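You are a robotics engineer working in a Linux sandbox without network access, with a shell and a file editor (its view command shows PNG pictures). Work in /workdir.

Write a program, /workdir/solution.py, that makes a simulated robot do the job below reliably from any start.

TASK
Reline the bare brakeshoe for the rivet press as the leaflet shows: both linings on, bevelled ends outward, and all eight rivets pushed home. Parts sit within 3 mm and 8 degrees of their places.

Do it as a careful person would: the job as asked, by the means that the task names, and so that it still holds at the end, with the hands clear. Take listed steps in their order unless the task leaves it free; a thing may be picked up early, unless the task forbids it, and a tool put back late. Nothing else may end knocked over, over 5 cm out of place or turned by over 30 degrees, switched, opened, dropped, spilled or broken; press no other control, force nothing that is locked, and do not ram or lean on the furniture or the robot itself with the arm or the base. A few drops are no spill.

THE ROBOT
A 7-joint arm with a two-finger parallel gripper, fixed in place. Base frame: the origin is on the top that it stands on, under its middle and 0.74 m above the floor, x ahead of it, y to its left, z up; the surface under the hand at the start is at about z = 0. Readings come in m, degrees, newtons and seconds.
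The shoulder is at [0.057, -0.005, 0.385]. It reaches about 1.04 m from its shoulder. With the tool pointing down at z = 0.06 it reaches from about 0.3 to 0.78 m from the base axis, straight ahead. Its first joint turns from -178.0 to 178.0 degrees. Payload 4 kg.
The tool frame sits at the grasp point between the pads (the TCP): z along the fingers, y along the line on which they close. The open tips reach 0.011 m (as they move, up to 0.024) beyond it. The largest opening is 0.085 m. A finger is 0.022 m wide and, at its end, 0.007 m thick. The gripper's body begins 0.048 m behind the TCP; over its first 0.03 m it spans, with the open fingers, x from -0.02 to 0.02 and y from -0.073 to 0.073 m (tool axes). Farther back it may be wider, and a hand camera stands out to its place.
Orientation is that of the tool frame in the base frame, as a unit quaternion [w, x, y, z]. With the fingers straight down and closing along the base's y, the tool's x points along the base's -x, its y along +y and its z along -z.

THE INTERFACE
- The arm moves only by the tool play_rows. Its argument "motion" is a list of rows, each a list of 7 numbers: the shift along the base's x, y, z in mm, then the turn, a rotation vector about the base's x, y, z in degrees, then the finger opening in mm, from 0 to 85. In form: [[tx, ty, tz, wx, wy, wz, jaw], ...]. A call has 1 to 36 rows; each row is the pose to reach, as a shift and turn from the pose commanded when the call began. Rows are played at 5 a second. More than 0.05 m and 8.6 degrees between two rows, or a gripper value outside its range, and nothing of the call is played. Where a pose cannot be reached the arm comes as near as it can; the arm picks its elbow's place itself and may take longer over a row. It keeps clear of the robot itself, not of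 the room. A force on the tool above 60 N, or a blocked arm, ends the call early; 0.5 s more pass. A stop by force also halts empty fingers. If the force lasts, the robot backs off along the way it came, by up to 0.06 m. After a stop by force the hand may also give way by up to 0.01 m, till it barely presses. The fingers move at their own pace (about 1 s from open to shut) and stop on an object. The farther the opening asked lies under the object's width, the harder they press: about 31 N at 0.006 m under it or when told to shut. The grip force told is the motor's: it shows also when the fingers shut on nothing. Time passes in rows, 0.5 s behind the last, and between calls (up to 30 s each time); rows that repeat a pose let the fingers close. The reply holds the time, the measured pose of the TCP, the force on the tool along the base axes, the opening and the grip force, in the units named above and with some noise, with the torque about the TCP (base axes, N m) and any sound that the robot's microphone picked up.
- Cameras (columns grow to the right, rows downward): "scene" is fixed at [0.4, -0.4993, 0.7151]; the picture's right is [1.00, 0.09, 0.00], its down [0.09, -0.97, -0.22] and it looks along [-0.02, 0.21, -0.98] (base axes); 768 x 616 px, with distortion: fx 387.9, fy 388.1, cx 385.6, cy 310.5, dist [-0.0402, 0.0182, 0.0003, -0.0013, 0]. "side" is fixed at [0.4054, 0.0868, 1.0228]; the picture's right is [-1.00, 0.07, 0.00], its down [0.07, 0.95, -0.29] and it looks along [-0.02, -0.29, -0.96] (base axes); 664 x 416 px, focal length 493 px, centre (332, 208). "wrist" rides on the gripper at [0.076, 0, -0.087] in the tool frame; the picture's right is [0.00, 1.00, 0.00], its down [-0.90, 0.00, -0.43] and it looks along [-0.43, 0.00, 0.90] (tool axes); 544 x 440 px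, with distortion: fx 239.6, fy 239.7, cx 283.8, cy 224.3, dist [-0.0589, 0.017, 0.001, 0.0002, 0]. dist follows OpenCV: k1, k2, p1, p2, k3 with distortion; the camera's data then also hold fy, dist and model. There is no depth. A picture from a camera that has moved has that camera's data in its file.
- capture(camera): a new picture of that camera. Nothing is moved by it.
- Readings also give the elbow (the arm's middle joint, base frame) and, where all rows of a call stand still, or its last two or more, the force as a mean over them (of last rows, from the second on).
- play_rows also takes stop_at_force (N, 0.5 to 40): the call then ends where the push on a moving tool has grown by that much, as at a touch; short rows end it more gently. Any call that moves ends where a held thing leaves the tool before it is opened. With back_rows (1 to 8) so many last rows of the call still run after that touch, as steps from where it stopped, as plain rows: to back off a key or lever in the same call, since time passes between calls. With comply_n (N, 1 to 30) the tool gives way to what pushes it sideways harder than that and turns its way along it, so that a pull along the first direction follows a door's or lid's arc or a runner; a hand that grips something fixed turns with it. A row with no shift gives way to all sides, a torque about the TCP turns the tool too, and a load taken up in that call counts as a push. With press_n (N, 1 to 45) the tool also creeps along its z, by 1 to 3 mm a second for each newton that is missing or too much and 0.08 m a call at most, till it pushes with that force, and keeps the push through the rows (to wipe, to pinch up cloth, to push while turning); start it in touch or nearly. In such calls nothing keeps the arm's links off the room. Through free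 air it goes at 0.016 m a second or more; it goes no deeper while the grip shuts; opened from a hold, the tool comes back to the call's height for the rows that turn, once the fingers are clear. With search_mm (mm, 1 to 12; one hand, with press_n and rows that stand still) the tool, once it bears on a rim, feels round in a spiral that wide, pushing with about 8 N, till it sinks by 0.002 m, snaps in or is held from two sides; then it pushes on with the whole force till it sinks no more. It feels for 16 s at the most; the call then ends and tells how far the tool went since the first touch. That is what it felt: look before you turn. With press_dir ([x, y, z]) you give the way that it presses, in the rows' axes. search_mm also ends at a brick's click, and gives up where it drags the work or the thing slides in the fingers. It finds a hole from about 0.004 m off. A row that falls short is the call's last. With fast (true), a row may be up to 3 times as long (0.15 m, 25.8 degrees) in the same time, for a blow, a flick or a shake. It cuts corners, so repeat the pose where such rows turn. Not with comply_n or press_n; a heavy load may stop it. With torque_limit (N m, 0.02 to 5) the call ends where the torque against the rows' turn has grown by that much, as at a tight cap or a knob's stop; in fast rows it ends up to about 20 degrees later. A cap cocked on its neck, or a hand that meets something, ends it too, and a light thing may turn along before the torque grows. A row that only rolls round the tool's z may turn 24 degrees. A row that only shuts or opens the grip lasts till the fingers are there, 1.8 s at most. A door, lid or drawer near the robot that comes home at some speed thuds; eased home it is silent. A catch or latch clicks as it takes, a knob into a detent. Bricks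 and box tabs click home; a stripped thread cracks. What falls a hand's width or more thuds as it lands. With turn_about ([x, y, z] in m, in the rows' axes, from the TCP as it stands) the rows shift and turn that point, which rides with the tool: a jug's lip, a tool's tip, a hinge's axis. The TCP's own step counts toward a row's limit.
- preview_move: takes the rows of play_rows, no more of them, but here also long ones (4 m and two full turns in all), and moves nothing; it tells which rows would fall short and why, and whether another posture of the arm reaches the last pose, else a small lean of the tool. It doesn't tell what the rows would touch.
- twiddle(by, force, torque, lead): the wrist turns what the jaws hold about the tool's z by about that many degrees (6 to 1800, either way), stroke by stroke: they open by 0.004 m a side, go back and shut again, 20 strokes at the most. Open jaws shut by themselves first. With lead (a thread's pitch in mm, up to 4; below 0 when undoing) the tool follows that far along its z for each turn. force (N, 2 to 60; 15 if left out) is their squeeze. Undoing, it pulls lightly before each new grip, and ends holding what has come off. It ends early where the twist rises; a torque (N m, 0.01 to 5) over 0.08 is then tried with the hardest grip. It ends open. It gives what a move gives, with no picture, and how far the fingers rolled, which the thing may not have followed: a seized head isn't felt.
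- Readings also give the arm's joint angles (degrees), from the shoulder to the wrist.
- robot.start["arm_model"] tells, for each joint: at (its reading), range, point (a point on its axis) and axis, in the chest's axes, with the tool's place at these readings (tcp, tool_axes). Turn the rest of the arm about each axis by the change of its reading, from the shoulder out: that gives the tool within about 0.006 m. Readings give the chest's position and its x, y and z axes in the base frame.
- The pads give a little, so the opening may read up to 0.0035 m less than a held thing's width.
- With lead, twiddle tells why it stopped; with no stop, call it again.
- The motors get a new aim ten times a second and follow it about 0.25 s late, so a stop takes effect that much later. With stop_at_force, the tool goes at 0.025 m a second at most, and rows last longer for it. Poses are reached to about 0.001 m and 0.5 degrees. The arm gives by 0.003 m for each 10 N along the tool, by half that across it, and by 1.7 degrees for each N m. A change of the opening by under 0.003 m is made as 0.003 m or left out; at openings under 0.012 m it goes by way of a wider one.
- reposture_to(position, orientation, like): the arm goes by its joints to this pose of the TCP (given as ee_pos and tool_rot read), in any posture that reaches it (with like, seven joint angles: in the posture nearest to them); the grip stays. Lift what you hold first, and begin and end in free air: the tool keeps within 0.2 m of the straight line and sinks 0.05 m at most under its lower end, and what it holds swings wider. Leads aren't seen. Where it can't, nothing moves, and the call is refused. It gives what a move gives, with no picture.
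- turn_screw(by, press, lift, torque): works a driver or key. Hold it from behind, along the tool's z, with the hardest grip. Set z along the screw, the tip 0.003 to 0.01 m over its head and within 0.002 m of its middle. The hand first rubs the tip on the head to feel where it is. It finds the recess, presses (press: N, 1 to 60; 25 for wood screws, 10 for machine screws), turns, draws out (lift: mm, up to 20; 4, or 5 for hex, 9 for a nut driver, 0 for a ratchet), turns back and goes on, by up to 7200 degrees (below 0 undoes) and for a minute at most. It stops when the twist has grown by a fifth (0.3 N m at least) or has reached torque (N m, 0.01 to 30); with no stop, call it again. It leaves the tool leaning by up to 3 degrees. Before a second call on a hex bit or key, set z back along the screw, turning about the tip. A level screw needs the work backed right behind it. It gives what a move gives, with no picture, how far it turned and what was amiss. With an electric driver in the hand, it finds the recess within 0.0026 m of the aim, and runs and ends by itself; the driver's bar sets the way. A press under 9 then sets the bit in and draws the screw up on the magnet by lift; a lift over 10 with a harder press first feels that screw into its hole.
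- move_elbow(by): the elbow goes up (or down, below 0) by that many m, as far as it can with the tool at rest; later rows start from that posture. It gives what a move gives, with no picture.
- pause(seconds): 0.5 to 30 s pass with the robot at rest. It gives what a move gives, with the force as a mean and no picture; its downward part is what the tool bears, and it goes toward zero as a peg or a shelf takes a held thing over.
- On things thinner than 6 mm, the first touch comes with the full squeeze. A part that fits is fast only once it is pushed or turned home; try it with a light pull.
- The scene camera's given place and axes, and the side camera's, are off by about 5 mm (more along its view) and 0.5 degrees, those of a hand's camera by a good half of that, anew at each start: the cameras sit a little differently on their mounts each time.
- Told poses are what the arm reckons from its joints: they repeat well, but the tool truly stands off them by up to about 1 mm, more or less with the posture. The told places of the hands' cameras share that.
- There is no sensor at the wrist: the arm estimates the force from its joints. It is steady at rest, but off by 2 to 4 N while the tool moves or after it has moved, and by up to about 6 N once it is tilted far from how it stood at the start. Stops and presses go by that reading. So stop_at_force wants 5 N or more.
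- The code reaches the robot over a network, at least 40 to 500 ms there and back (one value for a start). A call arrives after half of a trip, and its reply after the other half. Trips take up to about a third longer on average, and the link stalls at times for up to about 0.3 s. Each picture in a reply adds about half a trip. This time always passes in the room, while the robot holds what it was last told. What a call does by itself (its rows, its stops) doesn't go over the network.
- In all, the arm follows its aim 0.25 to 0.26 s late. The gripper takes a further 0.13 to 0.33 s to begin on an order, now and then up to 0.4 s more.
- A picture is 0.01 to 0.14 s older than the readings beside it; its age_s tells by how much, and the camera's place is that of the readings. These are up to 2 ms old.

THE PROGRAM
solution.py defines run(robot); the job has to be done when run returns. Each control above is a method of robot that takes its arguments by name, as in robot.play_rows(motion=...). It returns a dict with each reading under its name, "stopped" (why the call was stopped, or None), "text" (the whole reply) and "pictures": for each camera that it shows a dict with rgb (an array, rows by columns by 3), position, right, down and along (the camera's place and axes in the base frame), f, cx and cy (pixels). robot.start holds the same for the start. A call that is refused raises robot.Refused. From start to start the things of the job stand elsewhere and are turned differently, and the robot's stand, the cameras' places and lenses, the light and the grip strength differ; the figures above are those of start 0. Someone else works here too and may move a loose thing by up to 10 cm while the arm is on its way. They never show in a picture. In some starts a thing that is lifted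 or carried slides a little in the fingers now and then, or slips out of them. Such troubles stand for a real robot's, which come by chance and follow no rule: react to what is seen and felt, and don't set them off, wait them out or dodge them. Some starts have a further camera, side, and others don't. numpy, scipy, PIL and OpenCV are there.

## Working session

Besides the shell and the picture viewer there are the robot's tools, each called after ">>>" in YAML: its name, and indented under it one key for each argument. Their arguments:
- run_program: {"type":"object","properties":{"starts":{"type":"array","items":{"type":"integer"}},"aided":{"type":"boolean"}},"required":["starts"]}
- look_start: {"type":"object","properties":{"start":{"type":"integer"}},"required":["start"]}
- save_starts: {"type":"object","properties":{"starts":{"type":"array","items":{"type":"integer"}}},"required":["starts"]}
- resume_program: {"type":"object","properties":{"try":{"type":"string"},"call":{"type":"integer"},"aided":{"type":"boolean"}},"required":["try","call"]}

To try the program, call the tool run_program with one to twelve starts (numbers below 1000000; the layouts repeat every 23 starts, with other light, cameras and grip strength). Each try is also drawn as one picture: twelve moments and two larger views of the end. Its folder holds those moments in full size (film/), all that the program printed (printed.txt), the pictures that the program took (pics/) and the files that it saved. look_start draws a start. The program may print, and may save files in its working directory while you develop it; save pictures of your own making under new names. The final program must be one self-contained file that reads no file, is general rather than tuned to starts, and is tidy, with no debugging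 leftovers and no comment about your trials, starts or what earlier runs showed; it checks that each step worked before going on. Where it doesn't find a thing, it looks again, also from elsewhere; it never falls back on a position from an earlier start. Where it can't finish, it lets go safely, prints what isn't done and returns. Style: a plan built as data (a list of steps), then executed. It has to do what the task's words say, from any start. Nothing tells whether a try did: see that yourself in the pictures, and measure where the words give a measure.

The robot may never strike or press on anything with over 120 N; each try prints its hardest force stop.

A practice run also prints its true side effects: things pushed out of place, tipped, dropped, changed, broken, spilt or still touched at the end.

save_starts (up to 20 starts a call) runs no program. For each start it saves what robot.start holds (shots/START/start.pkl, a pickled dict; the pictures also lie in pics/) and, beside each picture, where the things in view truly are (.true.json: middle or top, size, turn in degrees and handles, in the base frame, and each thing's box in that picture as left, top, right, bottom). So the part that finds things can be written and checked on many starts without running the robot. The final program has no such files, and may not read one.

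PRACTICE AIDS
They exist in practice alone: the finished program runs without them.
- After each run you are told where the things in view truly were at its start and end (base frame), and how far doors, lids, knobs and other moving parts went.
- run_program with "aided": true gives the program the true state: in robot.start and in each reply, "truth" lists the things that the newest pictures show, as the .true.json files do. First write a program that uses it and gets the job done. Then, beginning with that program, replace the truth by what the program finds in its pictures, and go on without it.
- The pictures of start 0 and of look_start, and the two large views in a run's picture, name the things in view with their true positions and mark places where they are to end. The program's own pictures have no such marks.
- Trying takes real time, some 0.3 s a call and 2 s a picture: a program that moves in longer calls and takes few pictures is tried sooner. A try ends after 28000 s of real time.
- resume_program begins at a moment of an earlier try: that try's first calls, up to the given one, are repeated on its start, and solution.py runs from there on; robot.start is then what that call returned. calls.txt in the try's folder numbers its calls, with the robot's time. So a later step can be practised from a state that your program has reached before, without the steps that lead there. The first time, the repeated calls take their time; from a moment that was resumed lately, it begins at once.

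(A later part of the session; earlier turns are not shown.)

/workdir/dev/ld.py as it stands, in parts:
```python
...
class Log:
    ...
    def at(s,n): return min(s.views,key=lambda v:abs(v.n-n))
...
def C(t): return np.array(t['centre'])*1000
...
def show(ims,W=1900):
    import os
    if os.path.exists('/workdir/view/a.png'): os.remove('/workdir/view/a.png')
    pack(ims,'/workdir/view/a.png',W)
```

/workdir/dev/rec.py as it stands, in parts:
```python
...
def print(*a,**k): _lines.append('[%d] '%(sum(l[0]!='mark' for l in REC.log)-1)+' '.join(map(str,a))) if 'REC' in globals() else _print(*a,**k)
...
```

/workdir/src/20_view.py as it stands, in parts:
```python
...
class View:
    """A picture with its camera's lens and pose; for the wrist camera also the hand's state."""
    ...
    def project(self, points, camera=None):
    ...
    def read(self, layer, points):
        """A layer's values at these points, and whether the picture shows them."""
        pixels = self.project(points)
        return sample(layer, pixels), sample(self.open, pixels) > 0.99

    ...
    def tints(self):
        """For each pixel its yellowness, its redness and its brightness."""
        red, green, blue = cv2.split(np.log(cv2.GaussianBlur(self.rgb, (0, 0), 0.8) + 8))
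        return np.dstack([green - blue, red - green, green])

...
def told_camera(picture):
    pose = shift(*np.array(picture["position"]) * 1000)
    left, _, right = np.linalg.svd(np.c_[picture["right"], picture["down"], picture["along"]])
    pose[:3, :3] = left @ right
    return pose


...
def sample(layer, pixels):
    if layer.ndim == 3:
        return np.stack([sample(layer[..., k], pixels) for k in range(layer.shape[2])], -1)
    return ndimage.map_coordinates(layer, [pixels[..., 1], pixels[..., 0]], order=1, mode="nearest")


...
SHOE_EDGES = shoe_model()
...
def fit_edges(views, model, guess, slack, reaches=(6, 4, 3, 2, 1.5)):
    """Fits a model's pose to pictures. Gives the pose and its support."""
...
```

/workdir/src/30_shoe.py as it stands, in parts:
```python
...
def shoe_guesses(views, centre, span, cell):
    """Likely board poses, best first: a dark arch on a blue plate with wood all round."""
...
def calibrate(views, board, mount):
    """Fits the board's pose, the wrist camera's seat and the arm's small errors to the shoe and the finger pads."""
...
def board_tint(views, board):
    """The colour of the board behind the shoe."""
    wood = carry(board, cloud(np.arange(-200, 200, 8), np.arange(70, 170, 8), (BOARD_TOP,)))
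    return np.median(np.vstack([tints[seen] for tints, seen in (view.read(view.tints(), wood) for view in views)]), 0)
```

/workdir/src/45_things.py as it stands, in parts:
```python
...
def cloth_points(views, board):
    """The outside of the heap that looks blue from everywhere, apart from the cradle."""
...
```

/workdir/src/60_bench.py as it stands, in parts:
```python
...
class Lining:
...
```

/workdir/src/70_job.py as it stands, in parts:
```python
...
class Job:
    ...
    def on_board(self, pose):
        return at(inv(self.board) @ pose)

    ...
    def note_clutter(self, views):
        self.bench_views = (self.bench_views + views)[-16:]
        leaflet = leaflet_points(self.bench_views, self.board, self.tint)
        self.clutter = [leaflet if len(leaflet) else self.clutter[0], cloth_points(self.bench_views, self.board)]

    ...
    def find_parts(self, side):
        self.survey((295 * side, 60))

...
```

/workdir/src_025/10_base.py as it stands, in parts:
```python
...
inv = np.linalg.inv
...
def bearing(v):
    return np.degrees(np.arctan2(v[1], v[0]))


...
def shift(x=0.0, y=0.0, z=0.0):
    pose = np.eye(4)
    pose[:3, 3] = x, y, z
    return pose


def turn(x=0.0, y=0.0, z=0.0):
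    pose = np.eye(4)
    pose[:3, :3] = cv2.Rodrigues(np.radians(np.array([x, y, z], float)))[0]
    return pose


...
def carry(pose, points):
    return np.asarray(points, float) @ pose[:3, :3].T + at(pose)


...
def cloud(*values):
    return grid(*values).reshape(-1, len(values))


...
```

>>> run_program:
  starts: [100,101,102,103,104,105,106,107,108,109,110,111]

```text
start 100: the program ran to its end; ended at 2241 s after 1475 calls; force stops 0; side effects: none; picture: runs/026_start100/film.png
truly, at the start (base frame, m): brake lining middle [0.213, 0.626, 0.023], turned 30.0 degrees; lining rivet middle [0.401, 0.619, 0.024], turned -51.0 degrees; lining rivet middle [0.305, 0.68, 0.024], turned 93.0 degrees; lining rivet middle [0.443, 0.663, 0.024], turned 85.0 degrees; lining rivet middle [0.351, 0.669, 0.024], turned 58.0 degrees; brake lining middle [0.236, 0.098, 0.023], turned 93.0 degrees; lining rivet middle [0.387, 0.067, 0.024], turned 99.0 degrees; lining rivet middle [0.454, 0.019, 0.012], turned -20.0 degrees; lining rivet middle [0.363, -0.016, 0.024], turned 150.0 degrees; lining rivet middle [0.319, -0.002, 0.024], turned 149.0 degrees; lining leaflet middle [0.576, 0.338, 0.133], turned -89.0 degrees; lining board middle [0.305, 0.33, 0.011], turned -90.0 degrees; bare brakeshoe middle [0.265, 0.33, 0.054], turned -90.0 degrees
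truly, at the end (base frame, m): brake lining middle [0.213, 0.626, 0.023], turned 30.0 degrees; lining rivet middle [0.401, 0.619, 0.024], turned -51.0 degrees; lining rivet middle [0.305, 0.68, 0.024], turned 93.0 degrees; lining rivet middle [0.443, 0.663, 0.024], turned 85.0 degrees; lining rivet middle [0.351, 0.669, 0.024], turned 58.0 degrees; brake lining middle [0.236, 0.098, 0.023], turned 93.0 degrees; lining rivet middle [0.387, 0.067, 0.024], turned 99.0 degrees; lining rivet middle [0.454, 0.019, 0.012], turned -20.0 degrees; lining rivet middle [0.363, -0.016, 0.024], turned 150.0 degrees; lining rivet middle [0.319, -0.002, 0.024], turned 149.0 degrees; lining leaflet middle [0.576, 0.338, 0.133], turned -89.0 degrees; lining board middle [0.305, 0.33, 0.011], turned -90.0 degrees; bare brakeshoe middle [0.265, 0.33, 0.054], turned -90.0 degrees
lay lining left: no lining is within reach
lay lining left: no lining is within reach
lay lining left: no lining is within reach
lay lining left: no lining is within reach
lay lining left: no lining is within reach
lay lining left: no lining is within reach
lay lining left: no lining is within reach
lay lining left: no lining is within reach
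lay lining left: no lining is within reach
lay lining left: no lining is within reach
Not done: lay lining left, insert rivet 1 left, push rivet 1 left, insert rivet 2 left, push rivet 2 left, insert rivet 3 left, push rivet 3 left, insert rivet 4 left, push rivet 4 left, lay lining right, insert rivet 1 right, push rivet 1 right, insert rivet 2 right, push rivet 2 right, insert rivet 3 right, push rivet 3 right, insert rivet 4 right, push rivet 4 right, check side right, check side left

start 101: the program ran to its end; ended at 420 s after 281 calls; force stops 0; side effects: none; picture: runs/026_start101/film.png
truly, at the start (base frame, m): brake lining middle [0.157, 0.611, 0.021], turned -109.0 degrees; lining rivet middle [0.297, 0.611, 0.024], turned 17.0 degrees; lining rivet middle [0.381, 0.697, 0.012], turned -90.0 degrees; lining rivet middle [0.429, 0.57, 0.024], turned -7.0 degrees; brake lining middle [0.23, 0.066, 0.023], turned -90.0 degrees; lining rivet middle [0.358, 0.022, 0.024], turned -66.0 degrees; lining rivet middle [0.327, -0.004, 0.024], turned -75.0 degrees; lining rivet middle [0.39, 0.063, 0.024], turned 17.0 degrees; lining rivet middle [0.424, 0.013, 0.024], turned -93.0 degrees; bare brakeshoe middle [0.265, 0.33, 0.054], turned -90.0 degrees; lining board middle [0.305, 0.33, 0.011], turned -90.0 degrees
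truly, at the end (base frame, m): brake lining middle [0.265, 0.393, 0.081], turned 90.0 degrees; lining rivet middle [0.28, 0.363, 0.088], turned -11.0 degrees; lining rivet middle [0.25, 0.42, 0.064], turned -103.0 degrees; lining rivet middle [0.25, 0.363, 0.088], turned 11.0 degrees; brake lining middle [0.265, 0.267, 0.081], turned -90.0 degrees; lining rivet middle [0.28, 0.241, 0.064], turned -77.0 degrees; lining rivet middle [0.25, 0.297, 0.088], turned -33.0 degrees; lining rivet middle [0.25, 0.241, 0.064], turned -9.0 degrees; lining rivet middle [0.28, 0.297, 0.088], turned -101.0 degrees; bare brakeshoe middle [0.265, 0.33, 0.054], turned -90.0 degrees; lining board middle [0.305, 0.33, 0.011], turned -90.0 degrees
The shoe is relined.

start 102: the program ran to its end; ended at 602 s after 320 calls; force stops 0; side effects: none; picture: runs/026_start102/film.png
truly, at the start (base frame, m): brake lining middle [0.235, 0.683, 0.022], turned -33.0 degrees; lining rivet middle [0.418, 0.591, 0.024], turned 111.0 degrees; lining rivet middle [0.417, 0.635, 0.024], turned 109.0 degrees; lining rivet middle [0.424, 0.689, 0.024], turned 71.0 degrees; lining rivet middle [0.413, 0.558, 0.024], turned -64.0 degrees; brake lining middle [0.21, 0.06, 0.023], turned 95.0 degrees; lining rivet middle [0.365, -0.04, 0.012], turned -55.0 degrees; lining rivet middle [0.436, 0.094, 0.024], turned 48.0 degrees; lining rivet middle [0.332, -0.036, 0.012], turned -60.0 degrees; lining rivet middle [0.275, 0.072, 0.024], turned 48.0 degrees; lining leaflet middle [0.56, 0.363, 0.133], turned -90.0 degrees; bare brakeshoe middle [0.265, 0.33, 0.054], turned -90.0 degrees; lining board middle [0.305, 0.33, 0.011], turned -90.0 degrees
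truly, at the end (base frame, m): brake lining middle [0.265, 0.393, 0.081], turned 90.0 degrees; lining rivet middle [0.28, 0.363, 0.088], turned 109.0 degrees; lining rivet middle [0.25, 0.363, 0.088], turned 115.0 degrees; lining rivet middle [0.25, 0.42, 0.064], turned 51.0 degrees; lining rivet middle [0.28, 0.42, 0.064], turned -77.0 degrees; brake lining middle [0.265, 0.267, 0.081], turned -90.0 degrees; lining rivet middle [0.28, 0.24, 0.064], turned -51.0 degrees; lining rivet middle [0.28, 0.297, 0.088], turned -11.0 degrees; lining rivet middle [0.25, 0.297, 0.088], turned -51.0 degrees; lining rivet middle [0.25, 0.24, 0.064], turned 29.0 degrees; lining leaflet middle [0.56, 0.363, 0.133], turned -90.0 degrees; bare brakeshoe middle [0.265, 0.33, 0.054], turned -90.0 degrees; lining board middle [0.305, 0.33, 0.011], turned -90.0 degrees
The shoe is relined.

start 103: the program ran to its end; ended at 450 s after 288 calls; force stops 0; side effects: none; picture: runs/026_start103/film.png
truly, at the start (base frame, m): brake lining middle [0.557, 0.324, 0.017], turned 104.0 degrees; lining rivet middle [0.622, 0.165, 0.024], turned -55.0 degrees; lining rivet middle [0.713, 0.161, 0.024], turned -78.0 degrees; lining rivet middle [0.66, 0.171, 0.024], turned -112.0 degrees; brake lining middle [0.173, -0.131, 0.023], turned -128.0 degrees; lining rivet middle [0.235, -0.28, 0.024], turned 176.0 degrees; lining rivet middle [0.347, -0.271, 0.024], turned -25.0 degrees; lining rivet middle [0.118, -0.244, 0.012], turned -26.0 degrees; lining rivet middle [0.273, -0.339, 0.024], turned -58.0 degrees; lining leaflet middle [0.591, -0.21, 0.133], turned -136.0 degrees; blue shorts middle [0.05, -0.368, 0.033], its own corners (two of the hem, then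 the upper outer ends) [[0.007, -0.398, 0.001], [0.094, -0.478, 0.001], [0.181, -0.411, 0.003], [0.094, -0.286, 0.003]], the middle of its top edge [0.117, -0.411, 0.001], 18% lying open; lining board middle [0.414, -0.018, 0.011], turned -135.0 degrees; bare brakeshoe middle [0.385, 0.011, 0.054], turned -135.0 degrees
truly, at the end (base frame, m): brake lining middle [0.43, 0.056, 0.081], turned 45.0 degrees; lining rivet middle [0.419, 0.023, 0.088], turned -34.0 degrees; lining rivet middle [0.398, 0.044, 0.088], turned -56.0 degrees; brake lining middle [0.342, -0.034, 0.081], turned -135.0 degrees; lining rivet middle [0.373, -0.023, 0.088], turned -169.0 degrees; lining rivet middle [0.352, -0.002, 0.088], turned -11.0 degrees; lining rivet middle [0.333, -0.064, 0.065], turned 126.0 degrees; lining rivet middle [0.312, -0.042, 0.065], turned 32.0 degrees; lining leaflet middle [0.591, -0.21, 0.133], turned -136.0 degrees; blue shorts middle [0.05, -0.368, 0.033], its own corners (two of the hem, then the upper outer ends) [[0.007, -0.398, 0.001], [0.094, -0.478, 0.001], [0.181, -0.411, 0.003], [0.094, -0.286, 0.003]], the middle of its top edge [0.117, -0.411, 0.001], 18% lying open; lining board middle [0.414, -0.018, 0.011], turned -135.0 degrees; bare brakeshoe middle [0.385, 0.011, 0.054], turned -135.0 degrees
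The shoe is relined.

start 104: the program ran to its end; ended at 613 s after 339 calls; force stops 0; side effects: none; picture: runs/026_start104/film.png
truly, at the start (base frame, m): brake lining middle [0.153, 0.561, 0.017], turned 117.0 degrees; lining rivet middle [0.379, 0.602, 0.024], turned 141.0 degrees; lining rivet middle [0.272, 0.603, 0.024], turned -152.0 degrees; lining rivet middle [0.357, 0.651, 0.005], turned 169.0 degrees; lining rivet middle [0.334, 0.603, 0.024], turned 145.0 degrees; brake lining middle [0.23, 0.016, 0.023], turned -90.0 degrees; lining rivet middle [0.405, 0.039, 0.024], turned -47.0 degrees; lining rivet middle [0.335, 0.021, 0.024], turned 158.0 degrees; lining rivet middle [0.404, -0.057, 0.024], turned 146.0 degrees; lining rivet middle [0.331, -0.07, 0.024], turned -178.0 degrees; bare brakeshoe middle [0.265, 0.28, 0.054], turned -90.0 degrees; lining board middle [0.305, 0.28, 0.011], turned -90.0 degrees
truly, at the end (base frame, m): brake lining middle [0.265, 0.343, 0.081], turned 90.0 degrees; lining rivet middle [0.28, 0.313, 0.088], turned 123.0 degrees; lining rivet middle [0.25, 0.313, 0.088], turned -124.0 degrees; lining rivet middle [0.25, 0.37, 0.064], turned 52.0 degrees; lining rivet middle [0.28, 0.37, 0.064], turned 151.0 degrees; brake lining middle [0.265, 0.217, 0.081], turned -90.0 degrees; lining rivet middle [0.25, 0.19, 0.064], turned 29.0 degrees; lining rivet middle [0.28, 0.247, 0.088], turned 169.0 degrees; lining rivet middle [0.28, 0.191, 0.064], turned 171.0 degrees; lining rivet middle [0.25, 0.247, 0.088], turned 169.0 degrees; bare brakeshoe middle [0.265, 0.28, 0.054], turned -90.0 degrees; lining board middle [0.305, 0.28, 0.011], turned -90.0 degrees
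The shoe is relined.

start 105: the program ran to its end; ended at 464 s after 289 calls; force stops 0; side effects: none; picture: runs/026_start105/film.png
truly, at the start (base frame, m): brake lining middle [0.515, 0.273, 0.017], turned -46.0 degrees; lining rivet middle [0.63, 0.228, 0.024], turned 23.0 degrees; lining rivet middle [0.652, 0.064, 0.024], turned 169.0 degrees; lining rivet middle [0.676, 0.088, 0.024], turned 165.0 degrees; lining rivet middle [0.658, 0.213, 0.024], turned -47.0 degrees; brake lining middle [0.188, -0.135, 0.023], turned 51.0 degrees; lining rivet middle [0.189, -0.274, 0.024], turned 157.0 degrees; lining rivet middle [0.216, -0.296, 0.024], turned -127.0 degrees; lining rivet middle [0.334, -0.286, 0.024], turned 91.0 degrees; lining rivet middle [0.255, -0.309, 0.024], turned -2.0 degrees; lining leaflet middle [0.594, -0.217, 0.133], turned -134.0 degrees; bare brakeshoe middle [0.385, 0.011, 0.054], turned -135.0 degrees; lining board middle [0.414, -0.018, 0.011], turned -135.0 degrees
truly, at the end (base frame, m): brake lining middle [0.43, 0.055, 0.081], turned 45.0 degrees; lining rivet middle [0.459, 0.063, 0.064], turned 6.0 degrees; lining rivet middle [0.419, 0.023, 0.088], turned -170.0 degrees; lining rivet middle [0.438, 0.085, 0.064], turned -174.0 degrees; lining rivet middle [0.398, 0.044, 0.088], turned -39.0 degrees; brake lining middle [0.341, -0.034, 0.081], turned -135.0 degrees; lining rivet middle [0.333, -0.064, 0.064], turned -172.0 degrees; lining rivet middle [0.352, -0.002, 0.088], turned -100.0 degrees; lining rivet middle [0.373, -0.023, 0.088], turned 79.0 degrees; lining rivet middle [0.312, -0.042, 0.064], turned 106.0 degrees; lining leaflet middle [0.594, -0.217, 0.133], turned -134.0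 degrees; bare brakeshoe middle [0.385, 0.011, 0.054], turned -135.0 degrees; lining board middle [0.414, -0.018, 0.011], turned -135.0 degrees
The shoe is relined.

start 106: the program ran to its end; ended at 467 s after 281 calls; force stops 0; side effects: none; picture: runs/026_start106/film.png
truly, at the start (base frame, m): brake lining middle [0.144, 0.568, 0.017], turned 9.0 degrees; lining rivet middle [0.276, 0.676, 0.024], turned -119.0 degrees; lining rivet middle [0.435, 0.649, 0.024], turned 167.0 degrees; lining rivet middle [0.344, 0.677, 0.024], turned -139.0 degrees; lining rivet middle [0.389, 0.635, 0.024], turned -122.0 degrees; brake lining middle [0.23, 0.066, 0.023], turned -90.0 degrees; lining rivet middle [0.45, 0.07, 0.012], turned -78.0 degrees; lining rivet middle [0.417, 0.093, 0.024], turned -90.0 degrees; lining rivet middle [0.407, 0.017, 0.024], turned 89.0 degrees; lining rivet middle [0.349, 0.006, 0.024], turned -2.0 degrees; bare brakeshoe middle [0.265, 0.33, 0.054], turned -90.0 degrees; lining board middle [0.305, 0.33, 0.011], turned -90.0 degrees
truly, at the end (base frame, m): brake lining middle [0.264, 0.393, 0.081], turned 90.0 degrees; lining rivet middle [0.25, 0.363, 0.088], turned -124.0 degrees; lining rivet middle [0.25, 0.42, 0.064], turned 171.0 degrees; lining rivet middle [0.28, 0.363, 0.088], turned -169.0 degrees; lining rivet middle [0.28, 0.42, 0.064], turned -151.0 degrees; brake lining middle [0.265, 0.267, 0.081], turned -90.0 degrees; lining rivet middle [0.28, 0.298, 0.088], turned -116.0 degrees; lining rivet middle [0.25, 0.298, 0.088], turned 125.0 degrees; lining rivet middle [0.25, 0.241, 0.064], turned -29.0 degrees; bare brakeshoe middle [0.265, 0.33, 0.054], turned -90.0 degrees; lining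 board middle [0.305, 0.33, 0.011], turned -90.0 degrees
The shoe is relined.

start 107: the program ran to its end; ended at 477 s after 308 calls; force stops 0; side effects: none; picture: runs/026_start107/film.png
truly, at the start (base frame, m): brake lining middle [0.196, 0.502, 0.018], turned -167.0 degrees; lining rivet middle [0.388, 0.515, 0.024], turned -157.0 degrees; lining rivet middle [0.451, 0.575, 0.012], turned 121.0 degrees; lining rivet middle [0.406, 0.556, 0.024], turned -143.0 degrees; lining rivet middle [0.326, 0.536, 0.024], turned 106.0 degrees; brake lining middle [0.23, 0.016, 0.023], turned -90.0 degrees; lining rivet middle [0.379, 0.033, 0.024], turned 55.0 degrees; lining rivet middle [0.358, -0.041, 0.024], turned 59.0 degrees; lining rivet middle [0.365, -0.076, 0.024], turned -64.0 degrees; lining rivet middle [0.426, -0.013, 0.024], turned 165.0 degrees; lining leaflet middle [0.58, 0.31, 0.133], turned -90.0 degrees; bare brakeshoe middle [0.265, 0.28, 0.054], turned -90.0 degrees; lining board middle [0.305, 0.28, 0.011], turned -90.0 degrees
truly, at the end (base frame, m): brake lining middle [0.265, 0.343, 0.081], turned 90.0 degrees; lining rivet middle [0.28, 0.37, 0.064], turned -171.0 degrees; lining rivet middle [0.25, 0.37, 0.064], turned 151.0 degrees; lining rivet middle [0.25, 0.313, 0.088], turned -125.0 degrees; lining rivet middle [0.28, 0.313, 0.088], turned 78.0 degrees; brake lining middle [0.265, 0.217, 0.081], turned -90.0 degrees; lining rivet middle [0.28, 0.19, 0.064], turned 120.0 degrees; lining rivet middle [0.25, 0.248, 0.088], turned 56.0 degrees; lining rivet middle [0.25, 0.19, 0.064], turned -129.0 degrees; lining rivet middle [0.28, 0.247, 0.088], turned 120.0 degrees; lining leaflet middle [0.58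, 0.31, 0.133], turned -90.0 degrees; bare brakeshoe middle [0.265, 0.28, 0.054], turned -90.0 degrees; lining board middle [0.305, 0.28, 0.011], turned -90.0 degrees
lay lining right: the lining did not come up
The shoe is relined.

start 108: the program ran to its end; ended at 1463 s after 701 calls; force stops 0; side effects: none; picture: runs/026_start108/film.png
truly, at the start (base frame, m): brake lining middle [0.133, 0.713, 0.017], turned 162.0 degrees; lining rivet middle [0.307, 0.693, 0.024], turned 127.0 degrees; lining rivet middle [0.4, 0.746, 0.012], turned 139.0 degrees; lining rivet middle [0.231, 0.711, 0.024], turned -113.0 degrees; lining rivet middle [0.233, 0.68, 0.024], turned -155.0 degrees; brake lining middle [0.18, 0.166, 0.023], turned -90.0 degrees; lining rivet middle [0.377, 0.104, 0.024], turned -155.0 degrees; lining rivet middle [0.306, 0.065, 0.012], turned -130.0 degrees; lining rivet middle [0.33, 0.168, 0.024], turned -103.0 degrees; lining rivet middle [0.269, 0.12, 0.024], turned 143.0 degrees; bare brakeshoe middle [0.215, 0.43, 0.054], turned -90.0 degrees
truly, at the end (base frame, m): brake lining middle [0.215, 0.494, 0.081], turned 90.0 degrees; lining rivet middle [0.2, 0.464, 0.088], turned 125.0 degrees; lining rivet middle [0.2, 0.521, 0.064], turned 129.0 degrees; lining rivet middle [0.23, 0.464, 0.088], turned -101.0 degrees; lining rivet middle [0.23, 0.521, 0.064], turned -151.0 degrees; brake lining middle [0.216, 0.368, 0.081], turned -90.0 degrees; lining rivet middle [0.2, 0.341, 0.065], turned 151.0 degrees; lining rivet middle [0.23, 0.398, 0.088], turned -78.0 degrees; lining rivet middle [0.236, 0.337, 0.08], turned 25.0 degrees; bare brakeshoe middle [0.215, 0.431, 0.054], turned -90.0 degrees
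lay lining right: stopped in row 4: the held thing left the tool; the commanded pose is now the measured one
lay lining right: the fingers met something beside the lining
insert rivet 3 right: stopped in row 7: the held thing left the tool; the commanded pose is now the measured one
push rivet 4 right: the rivet is not home
push rivet 4 right: the rivet is not home
push rivet 4 right: the rivet is not home
push rivet 4 right: the rivet is not home
push rivet 4 right: the rivet is not home
push rivet 4 right: the rivet is not home
push rivet 4 right: the rivet is not home
push rivet 4 right: the rivet is not home
push rivet 4 right: the rivet is not home
push rivet 4 right: the rivet is not home
Not done: push rivet 4 right, check side right, check side left

start 109: the program ran to its end; ended at 569 s after 373 calls; force stops 0; side effects: none; picture: runs/026_start109/film.png
truly, at the start (base frame, m): brake lining middle [0.192, 0.676, 0.017], turned 176.0 degrees; lining rivet middle [0.393, 0.714, 0.024], turned 23.0 degrees; lining rivet middle [0.416, 0.632, 0.024], turned -2.0 degrees; lining rivet middle [0.353, 0.717, 0.024], turned 42.0 degrees; lining rivet middle [0.315, 0.602, 0.024], turned -29.0 degrees; brake lining middle [0.23, 0.116, 0.023], turned -90.0 degrees; lining rivet middle [0.328, 0.065, 0.024], turned -149.0 degrees; lining rivet middle [0.391, 0.096, 0.024], turned -177.0 degrees; lining rivet middle [0.395, 0.156, 0.024], turned -90.0 degrees; lining rivet middle [0.451, 0.099, 0.012], turned -168.0 degrees; bare brakeshoe middle [0.265, 0.38, 0.054], turned -90.0 degrees; lining board middle [0.305, 0.38, 0.011], turned -90.0 degrees; lining leaflet middle [0.561, 0.462, 0.133], turned -91.0 degrees
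truly, at the end (base frame, m): brake lining middle [0.265, 0.443, 0.081], turned 90.0 degrees; lining rivet middle [0.28, 0.413, 0.088], turned 33.0 degrees; lining rivet middle [0.25, 0.412, 0.088], turned 10.0 degrees; lining rivet middle [0.25, 0.47, 0.064], turned -151.0 degrees; lining rivet middle [0.28, 0.47, 0.064], turned -29.0 degrees; brake lining middle [0.265, 0.317, 0.081], turned -90.0 degrees; lining rivet middle [0.25, 0.291, 0.064], turned -145.0 degrees; lining rivet middle [0.25, 0.347, 0.088], turned -142.0 degrees; lining rivet middle [0.28, 0.347, 0.088], turned -147.0 degrees; lining rivet middle [0.28, 0.291, 0.064], turned 171.0 degrees; bare brakeshoe middle [0.265, 0.38, 0.054], turned -90.0 degrees; lining board middle [0.305, 0.38, 0.011], turned -90.0 degrees; lining leaflet middle [0.561, 0.462, 0.133], turned -91.0 degrees
lay lining left: stopped in row 9: the held thing left the tool; the commanded pose is now the measured one
insert rivet 3 left: the rivet is not in the fingers as it should be
The shoe is relined.

start 110: the program ran to its end; ended at 751 s after 422 calls; force stops 0; side effects: none; picture: runs/026_start110/film.png
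truly, at the start (base frame, m): brake lining middle [0.592, 0.298, 0.017], turned -115.0 degrees; lining rivet middle [0.69, 0.211, 0.024], turned 6.0 degrees; lining rivet middle [0.726, 0.162, 0.024], turned 119.0 degrees; lining rivet middle [0.743, 0.1, 0.012], turned -167.0 degrees; lining rivet middle [0.701, 0.078, 0.024], turned 98.0 degrees; brake lining middle [0.174, -0.152, 0.023], turned -135.0 degrees; lining rivet middle [0.121, -0.228, 0.024], turned 158.0 degrees; lining rivet middle [0.303, -0.232, 0.024], turned 62.0 degrees; lining rivet middle [0.188, -0.25, 0.024], turned -163.0 degrees; lining rivet middle [0.24, -0.339, 0.024], turned 35.0 degrees; bare brakeshoe middle [0.385, 0.011, 0.054], turned -135.0 degrees; lining board middle [0.414, -0.018, 0.011], turned -135.0 degrees
truly, at the end (base frame, m): brake lining middle [0.43, 0.056, 0.081], turned 45.0 degrees; lining rivet middle [0.398, 0.044, 0.088], turned 33.0 degrees; lining rivet middle [0.459, 0.063, 0.064], turned 106.0 degrees; lining rivet middle [0.438, 0.085, 0.064], turned -121.0 degrees; lining rivet middle [0.419, 0.023, 0.088], turned 79.0 degrees; brake lining middle [0.341, -0.034, 0.081], turned -135.0 degrees; lining rivet middle [0.373, -0.023, 0.088], turned 168.0 degrees; lining rivet middle [0.352, -0.002, 0.088], turned 102.0 degrees; lining rivet middle [0.333, -0.063, 0.064], turned -148.0 degrees; lining rivet middle [0.311, -0.042, 0.064], turned -16.0 degrees; bare brakeshoe middle [0.385, 0.011, 0.054], turned -135.0 degrees; lining board middle [0.414, -0.018, 0.011], turned -135.0 degrees
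lay lining right: the lining is not where it was
insert rivet 2 right: the rivet is not where it was
The shoe is relined.

start 111: the program ran to its end; ended at 598 s after 342 calls; force stops 0; side effects: none; picture: runs/026_start111/film.png
truly, at the start (base frame, m): brake lining middle [0.255, 0.614, 0.023], turned 37.0 degrees; lining rivet middle [0.296, 0.518, 0.024], turned 67.0 degrees; lining rivet middle [0.328, 0.522, 0.024], turned -5.0 degrees; lining rivet middle [0.458, 0.51, 0.005], turned -101.0 degrees; lining rivet middle [0.407, 0.627, 0.024], turned -179.0 degrees; brake lining middle [0.23, 0.016, 0.023], turned -90.0 degrees; lining rivet middle [0.396, -0.013, 0.024], turned -10.0 degrees; lining rivet middle [0.389, 0.043, 0.024], turned -22.0 degrees; lining rivet middle [0.346, 0.001, 0.024], turned 144.0 degrees; lining rivet middle [0.433, 0.001, 0.024], turned -158.0 degrees; bare brakeshoe middle [0.265, 0.28, 0.054], turned -90.0 degrees; lining board middle [0.305, 0.28, 0.011], turned -90.0 degrees
truly, at the end (base frame, m): brake lining middle [0.265, 0.343, 0.081], turned 90.0 degrees; lining rivet middle [0.28, 0.37, 0.064], turned 63.0 degrees; lining rivet middle [0.28, 0.313, 0.088], turned -29.0 degrees; lining rivet middle [0.25, 0.37, 0.064], turned -171.0 degrees; lining rivet middle [0.25, 0.313, 0.088], turned -170.0 degrees; brake lining middle [0.265, 0.217, 0.081], turned -90.0 degrees; lining rivet middle [0.25, 0.191, 0.064], turned 77.0 degrees; lining rivet middle [0.25, 0.248, 0.088], turned -26.0 degrees; lining rivet middle [0.28, 0.191, 0.064], turned -129.0 degrees; lining rivet middle [0.28, 0.248, 0.088], turned -170.0 degrees; bare brakeshoe middle [0.265, 0.28, 0.054], turned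 -90.0 degrees; lining board middle [0.305, 0.28, 0.011], turned -90.0 degrees
The shoe is relined.
```

```bash
cd /workdir; ls runs/026_start100 runs/026_start100/pics | head -50; head -60 runs/026_start100/calls.txt | cut -c1-170
```

```text
runs/026_start100:
calls.txt
film
film.png
pics
printed.txt
solution.py

runs/026_start100/pics:
000_scene.json
000_scene.png
000_side.json
000_side.png
000_wrist.json
000_wrist.png
002_scene.json
002_scene.png
003_wrist.json
003_wrist.png
004_side.json
004_side.png
007_wrist.json
007_wrist.png
011_wrist.json
011_wrist.png
014_wrist.json
014_wrist.png
018_wrist.json
018_wrist.png
021_wrist.json
021_wrist.png
025_wrist.json
025_wrist.png
030_wrist.json
030_wrist.png
033_wrist.json
033_wrist.png
037_wrist.json
037_wrist.png
041_wrist.json
041_wrist.png
044_wrist.json
044_wrist.png
048_wrist.json
048_wrist.png
051_wrist.json
051_wrist.png
055_wrist.json
055_wrist.png
059_wrist.json
1 1.0 s play_rows
2 1.1 s capture
3 1.4 s capture
4 1.6 s capture
5 2.2 s preview_move
6 4.6 s play_rows
7 4.8 s capture
8 5.2 s preview_move
9 7.6 s play_rows
10 7.8 s capture
11 8.0 s preview_move
12 12.1 s play_rows
13 12.2 s capture
14 12.5 s preview_move
15 15.3 s play_rows
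16 15.5 s capture
17 15.8 s preview_move
18 18.8 s play_rows
19 18.9 s capture
20 20.0 s preview_move
21 24.4 s play_rows
22 24.6 s capture
23 27.5 s move_elbow
24 27.6 s preview_move
25 29.7 s play_rows
26 29.8 s capture
27 30.1 s preview_move
28 32.4 s play_rows
29 32.6 s capture
30 32.8 s preview_move
31 36.3 s play_rows
32 36.4 s capture
33 39.3 s preview_move
34 43.4 s play_rows
35 43.5 s capture
36 43.8 s preview_move
37 46.8 s play_rows
38 47.0 s capture
39 47.2 s preview_move
40 52.5 s play_rows
41 52.6 s capture
42 52.9 s preview_move
43 56.5 s play_rows
44 56.7 s capture
45 59.4 s preview_move
46 62.5 s play_rows
47 62.6 s capture
48 62.9 s preview_move
49 65.3 s play_rows
50 65.5 s capture
51 65.7 s preview_move
52 68.8 s play_rows
53 68.9 s capture
54 69.2 s preview_move
55 72.5 s play_rows
56 72.6 s capture
57 76.1 s preview_move
58 78.4 s play_rows
59 78.5 s capture
60 78.8 s preview_move
```

View /workdir/runs/026_start100/film.png

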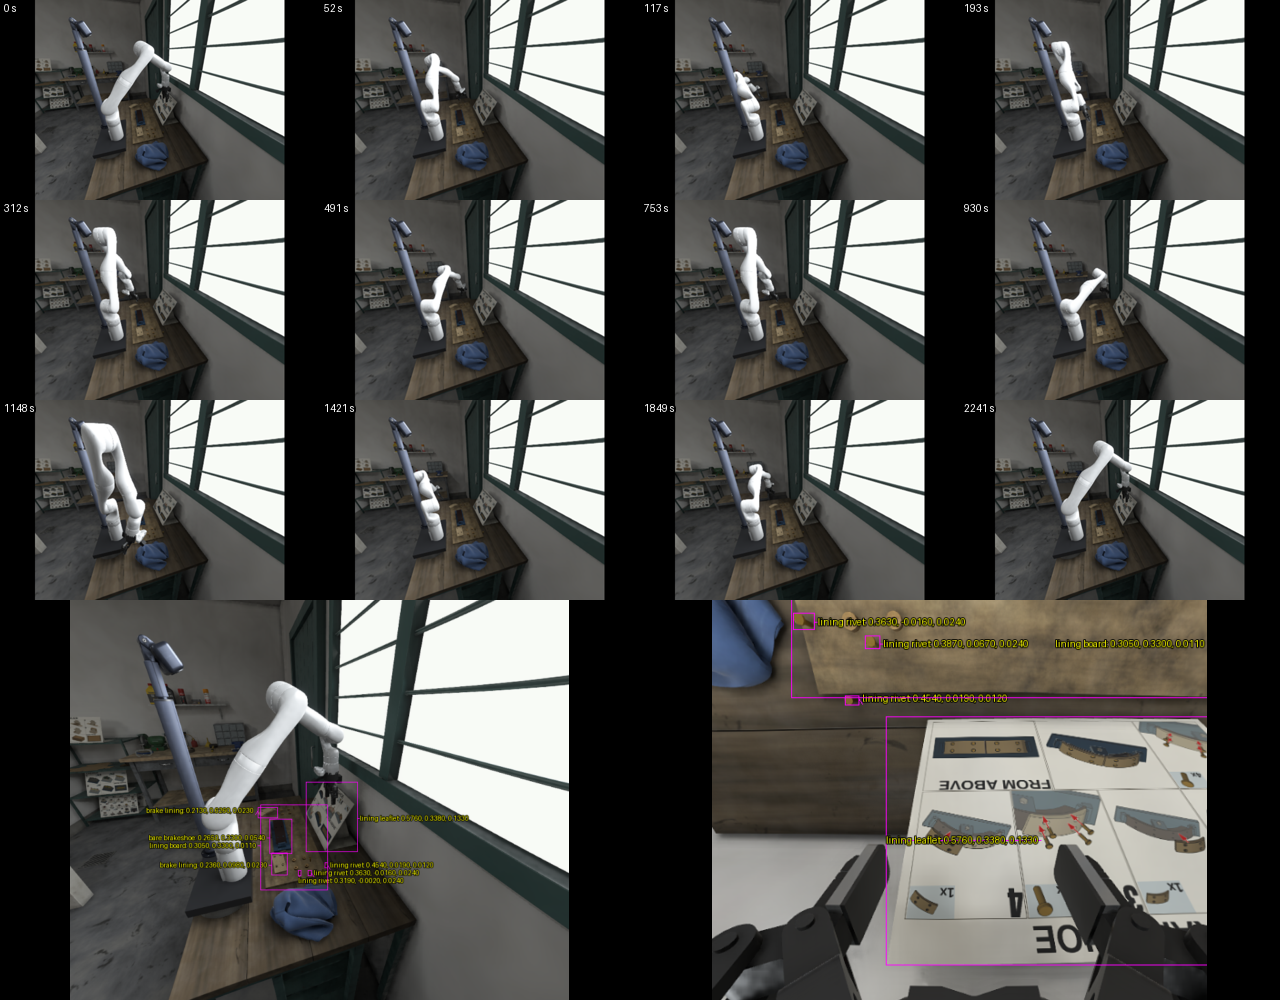

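```bash
cd /workdir && cat runs/026_start100/pics/007_wrist.json; echo; cat runs/026_start100/pics/000_wrist.json; echo; ls runs/026_start100/pics | wc -l;  ls runs/026_start108/pics | wc -l; grep -c capture runs/026_start108/calls.txt; head -c 600 runs/026_start100/printed.txt
```

```text
{"position": [0.2851, 0.3297, 0.3593], "right": [0.6418, 0.766, -0.0369], "down": [0.7371, -0.6029, 0.3054], "along": [0.2117, -0.2232, -0.9515], "f": 239.6, "cx": 283.8, "cy": 224.3, "fy": 239.7, "dist": [-0.0589, 0.017, 0.001, 0.0002, 0], "model": "radial", "age_s": 0.031}
{"position": [0.4514, 0.1931, 0.3669], "right": [0.0017, 1.0, 0.0008], "down": [0.9035, -0.0018, 0.4287], "along": [0.4287, -0.0, -0.9035], "f": 239.6, "cx": 283.8, "cy": 224.3, "fy": 239.7, "dist": [-0.0589, 0.017, 0.001, 0.0002, 0], "model": "radial", "age_s": 0.046}
910
290
142
lay lining left: no lining is within reach
lay lining left: no lining is within reach
lay lining left: no lining is within reach
lay lining left: no lining is within reach
lay lining left: no lining is within reach
lay lining left: no lining is within reach
lay lining left: no lining is within reach
lay lining left: no lining is within reach
lay lining left: no lining is within reach
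lay lining left: no lining is within reach
Not done: lay lining left, insert rivet 1 left, push rivet 1 left, insert rivet 2 left, push rivet 2 left, insert rivet 3 left, push rivet 3 left, insert rivet 4 left, pu
```

>>> save_starts:
  starts: [100,107,108]

```text
shots/100: start.pkl, pics/000_scene.true.json, pics/000_wrist.true.json, pics/000_side.true.json
shots/107: start.pkl, pics/000_scene.true.json, pics/000_wrist.true.json, pics/000_side.true.json
shots/108: start.pkl, pics/000_scene.true.json, pics/000_wrist.true.json, pics/000_side.true.json
```

```bash
cd /workdir && cat >> dev/ld.py <<'EOF'
import json
class Plain:
    "views of an unaided run, from its pics folder"
    def __init__(s,run,start):
        st=pickle.load(open('/workdir/shots/%d/start.pkl'%start,'rb'))
        class Rb: start=st; Refused=KeyError
        s.job=Job(Rb); s.arm=A=s.job.arm; s.told=A.mount; s.dir='/workdir/runs/%03d_start%d/pics/'%(run,start)
        s.ns=sorted(int(f.split('/')[-1].split('_')[0]) for f in glob.glob(s.dir+'*_wrist.png'))
        s.truth=json.load(open('/workdir/shots/%d/pics/000_scene.true.json'%start))
    def view(s,n,gap=85,name='wrist'):
        p=json.load(open(s.dir+'%03d_%s.json'%(n,name))); p['rgb']=np.array(Image.open(s.dir+'%03d_%s.png'%(n,name)).convert('RGB'))
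        v=View(p,told_camera(p)@inv(s.told),gap,s.arm.mount) if name=='wrist' else View(p); v.n=n; return v
    def calib(s):
        V=[s.view(n) for n in s.ns[2:7]]
        g=shoe_guesses([s.view(2,name='scene')],(300,0),750,8)[0]; g=shoe_guesses(V[:1],at(g),270,3)[0]
        g=fit_edges(V[:1],SHOE_EDGES,g,(20,20,4,.5,.5,5))[0]
        s.board,s.arm.mount,sup=calibrate(V,g,s.told); s.tint=board_tint(V,s.board); s.job.board,s.job.tint=s.board,s.tint; s.V=V
        print('board',at(s.board),bearing(s.board[:3,0]),sup)
EOF
cat > dev/t31.py <<'EOF'
exec(open('/workdir/dev/ld.py').read())
P=Plain(26,100); P.calib(); J=P.job; print(P.ns[:20])
J.clutter=[np.empty((0,3))]; J.note_clutter(P.V); ov=[P.view(2,name='scene'),P.view(3),P.view(4,name='side')]
J.clutter.append(cloth_points(P.V+ov,P.board))
for side,ns in ((1,P.ns[7:11]),(-1,P.ns[11:15])):
    V=[P.view(n) for n in ns]; J.see=lambda s:V; J.find_parts(side)
    print([(p.name,J.on_board(p.pose).round()) for p in J.loose])
    for c in J.clutter:
        c=carry(inv(P.board),c); print(len(c),c.min(0) if len(c) else '',c.max(0) if len(c) else '')
show([P.view(n).rgb for n in P.ns[7:15]],2200)
EOF
OMP_NUM_THREADS=1 python dev/t31.py
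```

```text
board [264.41 330.85   0.16] -90.04496944839757 0.9446579554189085
[0, 3, 7, 11, 14, 18, 21, 25, 30, 33, 37, 41, 44, 48, 51, 55, 59, 62, 66, 70]
[('rivet', array([263., 122.,  34.])), ('rivet', array([332.,  54.,  34.])), ('rivet', array([311., 189.,  22.])), ('rivet', array([346.,  98.,  34.]))]
718 [-218.63  212.33    0.  ] [203.97 372.14 264.14]
1136 [-214.  -92.    6.] [638. 244. 102.]
[('rivet', array([-289.,  136.,   34.])), ('rivet', array([-339.,   86.,   34.])), ('rivet', array([-350.,   40.,   34.])), ('rivet', array([-333.,  178.,   34.])), ('rivet', array([263., 122.,  34.])), ('rivet', array([332.,  54.,  34.])), ('rivet', array([311., 189.,  22.])), ('rivet', array([346.,  98.,  34.]))]
718 [-218.63  212.33    0.  ] [203.97 372.14 264.14]
1144 [-496.  -92.    6.] [638. 274. 102.]
```

View /workdir/view/a.png

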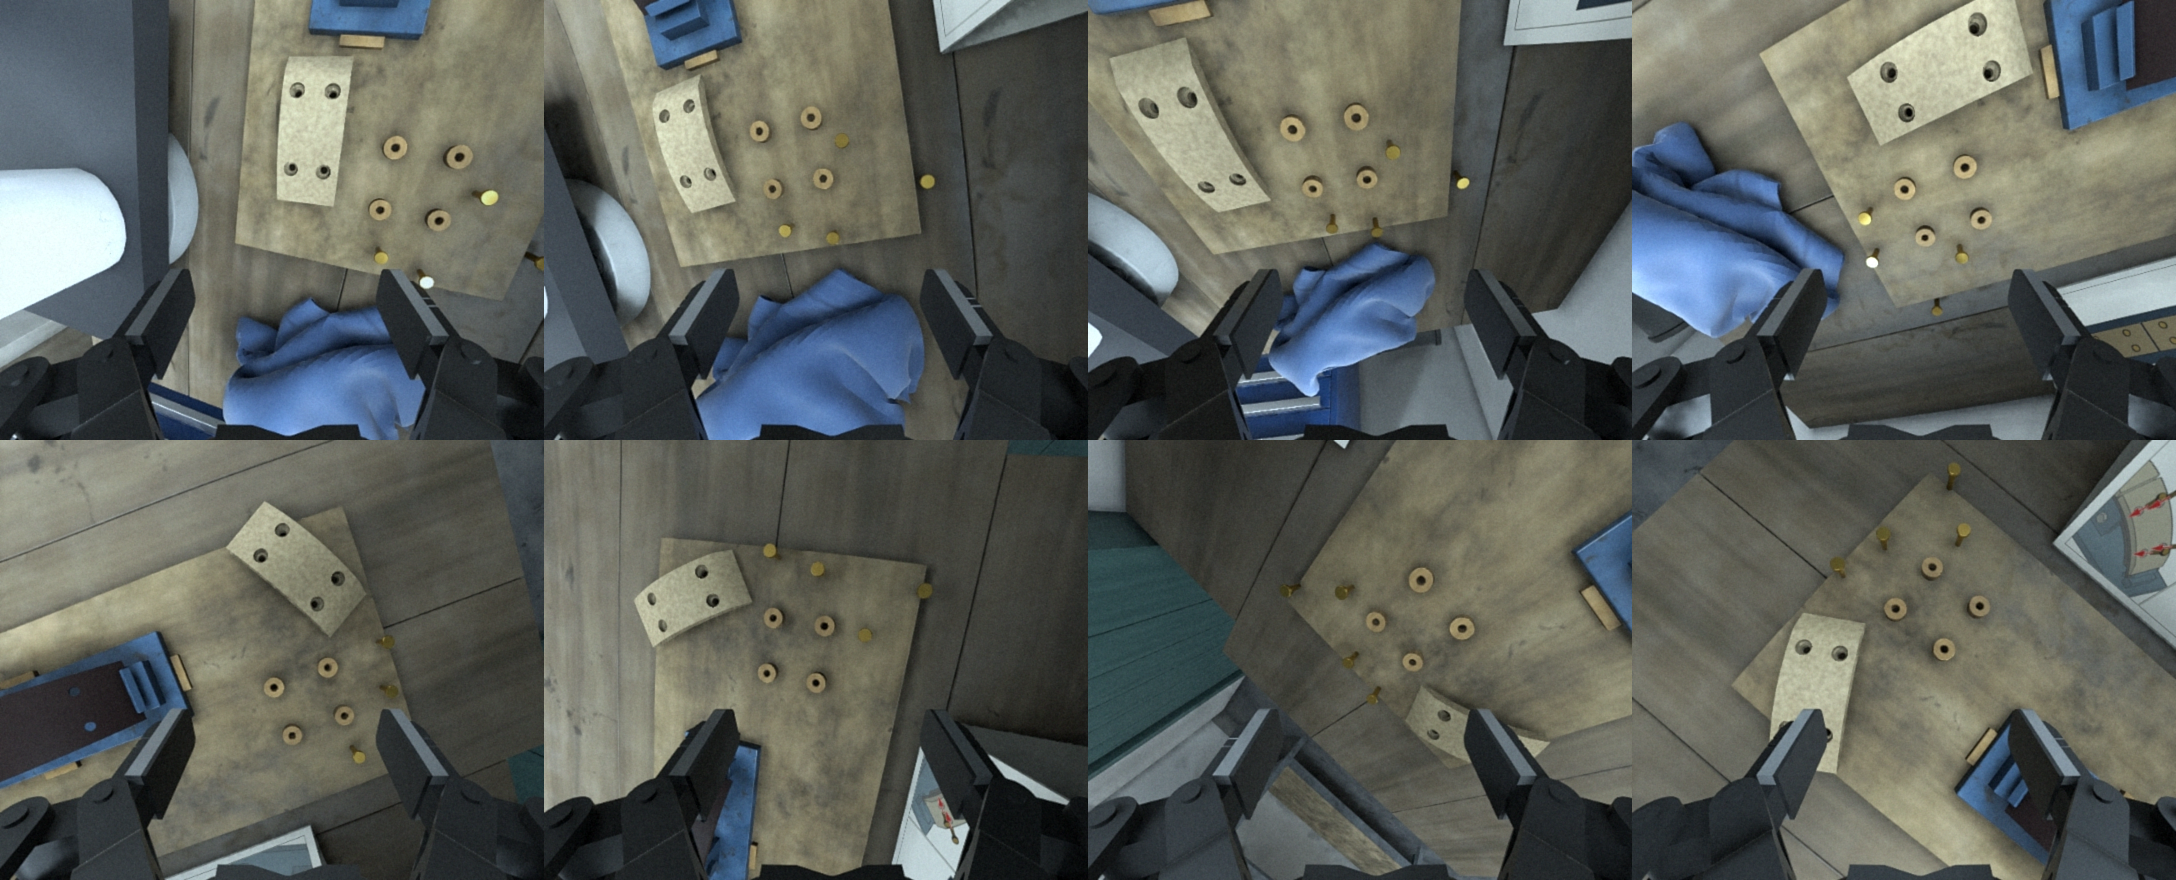

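```bash
cd /workdir && cat > dev/t32.py <<'EOF'
exec(open('/workdir/dev/ld.py').read())
def med(V,pts,f):
    a=np.concatenate([x[s] for x,s in (v.read(f(v),pts(v) if callable(pts) else pts) for v in V)]); return np.median(a,0) if len(a) else np.nan
def row(name,V,board,S,lin):
    wood=carry(board,cloud(np.arange(-200,200,8),np.arange(70,170,8),(12,)))
    rim=carry(board,cloud(np.linspace(-135,135,30),(-38,38),(24,)))
    table=carry(board,cloud(np.arange(-400,100,8),np.arange(-180,-115,8),(0,)))
    pad=np.median([sample(v.tints(),v.project(carry(v.tool,cloud((11,),(-46.5,46.5),np.arange(-20,8,2))))) for v in V],(0,1))
    l=carry(lin,Lining.body*.8)
    print(name,'wood %.3f lin %.3f rim %.3f table %.3f'%(med(V,wood,View.blueness),med(S,l,View.blueness),med(V,rim,View.blueness),med(V+S,table,View.blueness)),'tint',med(V,wood,View.tints),'pad',pad,flush=True)
P=Plain(26,100); P.calib(); row('100',P.V,P.board,[P.view(n) for n in P.ns[7:15]],shift(236,98,34)@turn(z=93))
for d in sorted(glob.glob('/workdir/runs/02[45]_*')+glob.glob('/workdir/runs/01[34]_*')):
    L=Log(d); W=[v for v in L.views if v.tool is not None]; t=[t for v in W[6:10] for t in v.truth if 'brake lining' in t['name']][-1]
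    row(L.name,W[1:6],L.board,W[6:14],shift(*C(t))@shift(z=11)@turn(z=t['yaw']))
EOF
OMP_NUM_THREADS=1 python dev/t32.py
```

```text
board [264.41 330.85   0.16] -90.04496944839757 0.9446579554189085
100 wood -0.095 lin -0.069 rim 0.255 table -0.051 tint [0.17 0.02 4.85] pad [-0.06 -0.1   4.98]
013_start25 wood -0.231 lin -0.222 rim 0.096 table -0.193 tint [0.27 0.19 4.49] pad [0.05 0.07 4.7 ]
013_start26 wood -0.174 lin -0.153 rim 0.136 table -0.137 tint [0.23 0.11 4.88] pad [ 0.02 -0.    4.86]
013_start39 wood -0.189 lin -0.169 rim 0.132 table -0.141 tint [0.22 0.15 4.78] pad [-0.01  0.02  5.06]
013_start43 wood -0.194 lin -0.170 rim 0.139 table -0.150 tint [0.25 0.13 4.97] pad [0.04 0.02 5.09]
014_start24 wood -0.209 lin -0.098 rim 0.078 table -0.190 tint [0.24 0.18 5.19] pad [0.05 0.07 5.16]
014_start27 wood -0.197 lin -0.178 rim 0.124 table -0.163 tint [0.24 0.15 4.75] pad [0.02 0.03 4.83]
014_start28 wood -0.156 lin -0.137 rim 0.128 table -0.103 tint [0.22 0.08 5.06] pad [ 0.03 -0.02  5.01]
014_start30 wood -0.199 lin -0.183 rim 0.113 table -0.168 tint [0.26 0.14 4.97] pad [0.05 0.03 4.91]
014_start33 wood -0.160 lin -0.115 rim 0.196 table -0.108 tint [0.2  0.11 4.83] pad [-0.02 -0.01  5.17]
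014_start34 wood -0.188 lin -0.173 rim 0.115 table -0.156 tint [0.23 0.14 4.95] pad [0.02 0.03 5.06]
014_start40 wood -0.186 lin -0.172 rim 0.119 table -0.157 tint [0.24 0.13 5.01] pad [0.03 0.02 4.96]
014_start42 wood -0.224 lin -0.173 rim 0.100 table -0.181 tint [0.27 0.17 4.76] pad [0.03 0.05 5.02]
024_start46 wood -0.144 lin -0.115 rim 0.177 table -0.105 tint [0.19 0.1  4.88] pad [-0.01 -0.02  5.24]
024_start52 wood -0.192 lin -0.178 rim 0.134 table -0.159 tint [0.24 0.13 4.68] pad [0.03 0.01 4.91]
024_start54 wood -0.172 lin -0.131 rim 0.121 table -0.145 tint [0.21 0.13 5.21] pad [-0.    0.02  5.2 ]
024_start55 wood -0.138 lin -0.109 rim 0.180 table -0.109 tint [0.19 0.08 5.1 ] pad [-0.01 -0.03  5.13]
024_start57 wood -0.142 lin -0.130 rim 0.181 table -0.081 tint [0.18 0.09 4.71] pad [-0.02 -0.03  4.73]
024_start58 wood -0.328 lin -0.304 rim -0.011 table -0.295 tint [0.36 0.3  4.36] pad [0.13 0.16 4.86]
024_start59 wood -0.186 lin -0.179 rim 0.137 table -0.160 tint [0.26 0.11 4.75] pad [0.05 0.01 5.2 ]
024_start60 wood -0.187 lin -0.164 rim 0.134 table -0.137 tint [0.24 0.13 4.81] pad [0.02 0.   4.84]
024_start61 wood -0.196 lin -0.176 rim 0.140 table -0.163 tint [0.23 0.16 4.79] pad [0.01 0.04 4.94]
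024_start64 wood -0.175 lin -0.133 rim 0.144 table -0.123 tint [0.21 0.14 4.86] pad [-0.01  0.01  4.95]
024_start67 wood -0.220 lin -0.202 rim 0.101 table -0.172 tint [0.28 0.16 5.04] pad [0.07 0.04 5.1 ]
024_start68 wood -0.198 lin -0.171 rim 0.151 table -0.153 tint [0.25 0.13 4.6 ] pad [0.03 0.01 4.86]
025_start59 wood -0.186 lin -0.179 rim 0.135 table -0.160 tint [0.26 0.11 4.75] pad [0.05 0.01 5.2 ]
025_start70 wood -0.243 lin -0.157 rim 0.069 table -0.209 tint [0.3  0.19 5.17] pad [0.1  0.08 5.26]
025_start71 wood -0.170 lin -0.155 rim 0.151 table -0.115 tint [0.22 0.11 4.64] pad [ 0.01 -0.02  4.68]
025_start72 wood -0.200 lin -0.182 rim 0.142 table -0.157 tint [0.25 0.14 4.69] pad [0.05 0.02 4.88]
025_start73 wood -0.245 lin -0.200 rim 0.096 table -0.185 tint [0.29 0.19 4.66] pad [0.04 0.04 4.93]
025_start74 wood -0.196 lin -0.166 rim 0.124 table -0.134 tint [0.23 0.16 4.79] pad [0.   0.03 4.95]
025_start76 wood -0.214 lin -0.195 rim 0.104 table -0.175 tint [0.26 0.16 4.99] pad [0.04 0.06 5.04]
025_start77 wood -0.149 lin -0.126 rim 0.176 table -0.094 tint [0.2  0.09 4.75] pad [-0.02 -0.03  4.86]
025_start79 wood -0.194 lin -0.178 rim 0.110 table -0.164 tint [0.24 0.15 4.95] pad [0.03 0.04 4.95]
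025_start82 wood -0.173 lin -0.161 rim 0.149 table -0.134 tint [0.25 0.09 4.66] pad [ 0.03 -0.04  4.69]
025_start85 wood -0.192 lin -0.176 rim 0.109 table -0.171 tint [0.23 0.15 4.97] pad [0.03 0.05 4.94]
025_start88 wood -0.179 lin -0.170 rim 0.158 table -0.144 tint [0.22 0.13 4.78] pad [0.01 0.02 4.85]
```

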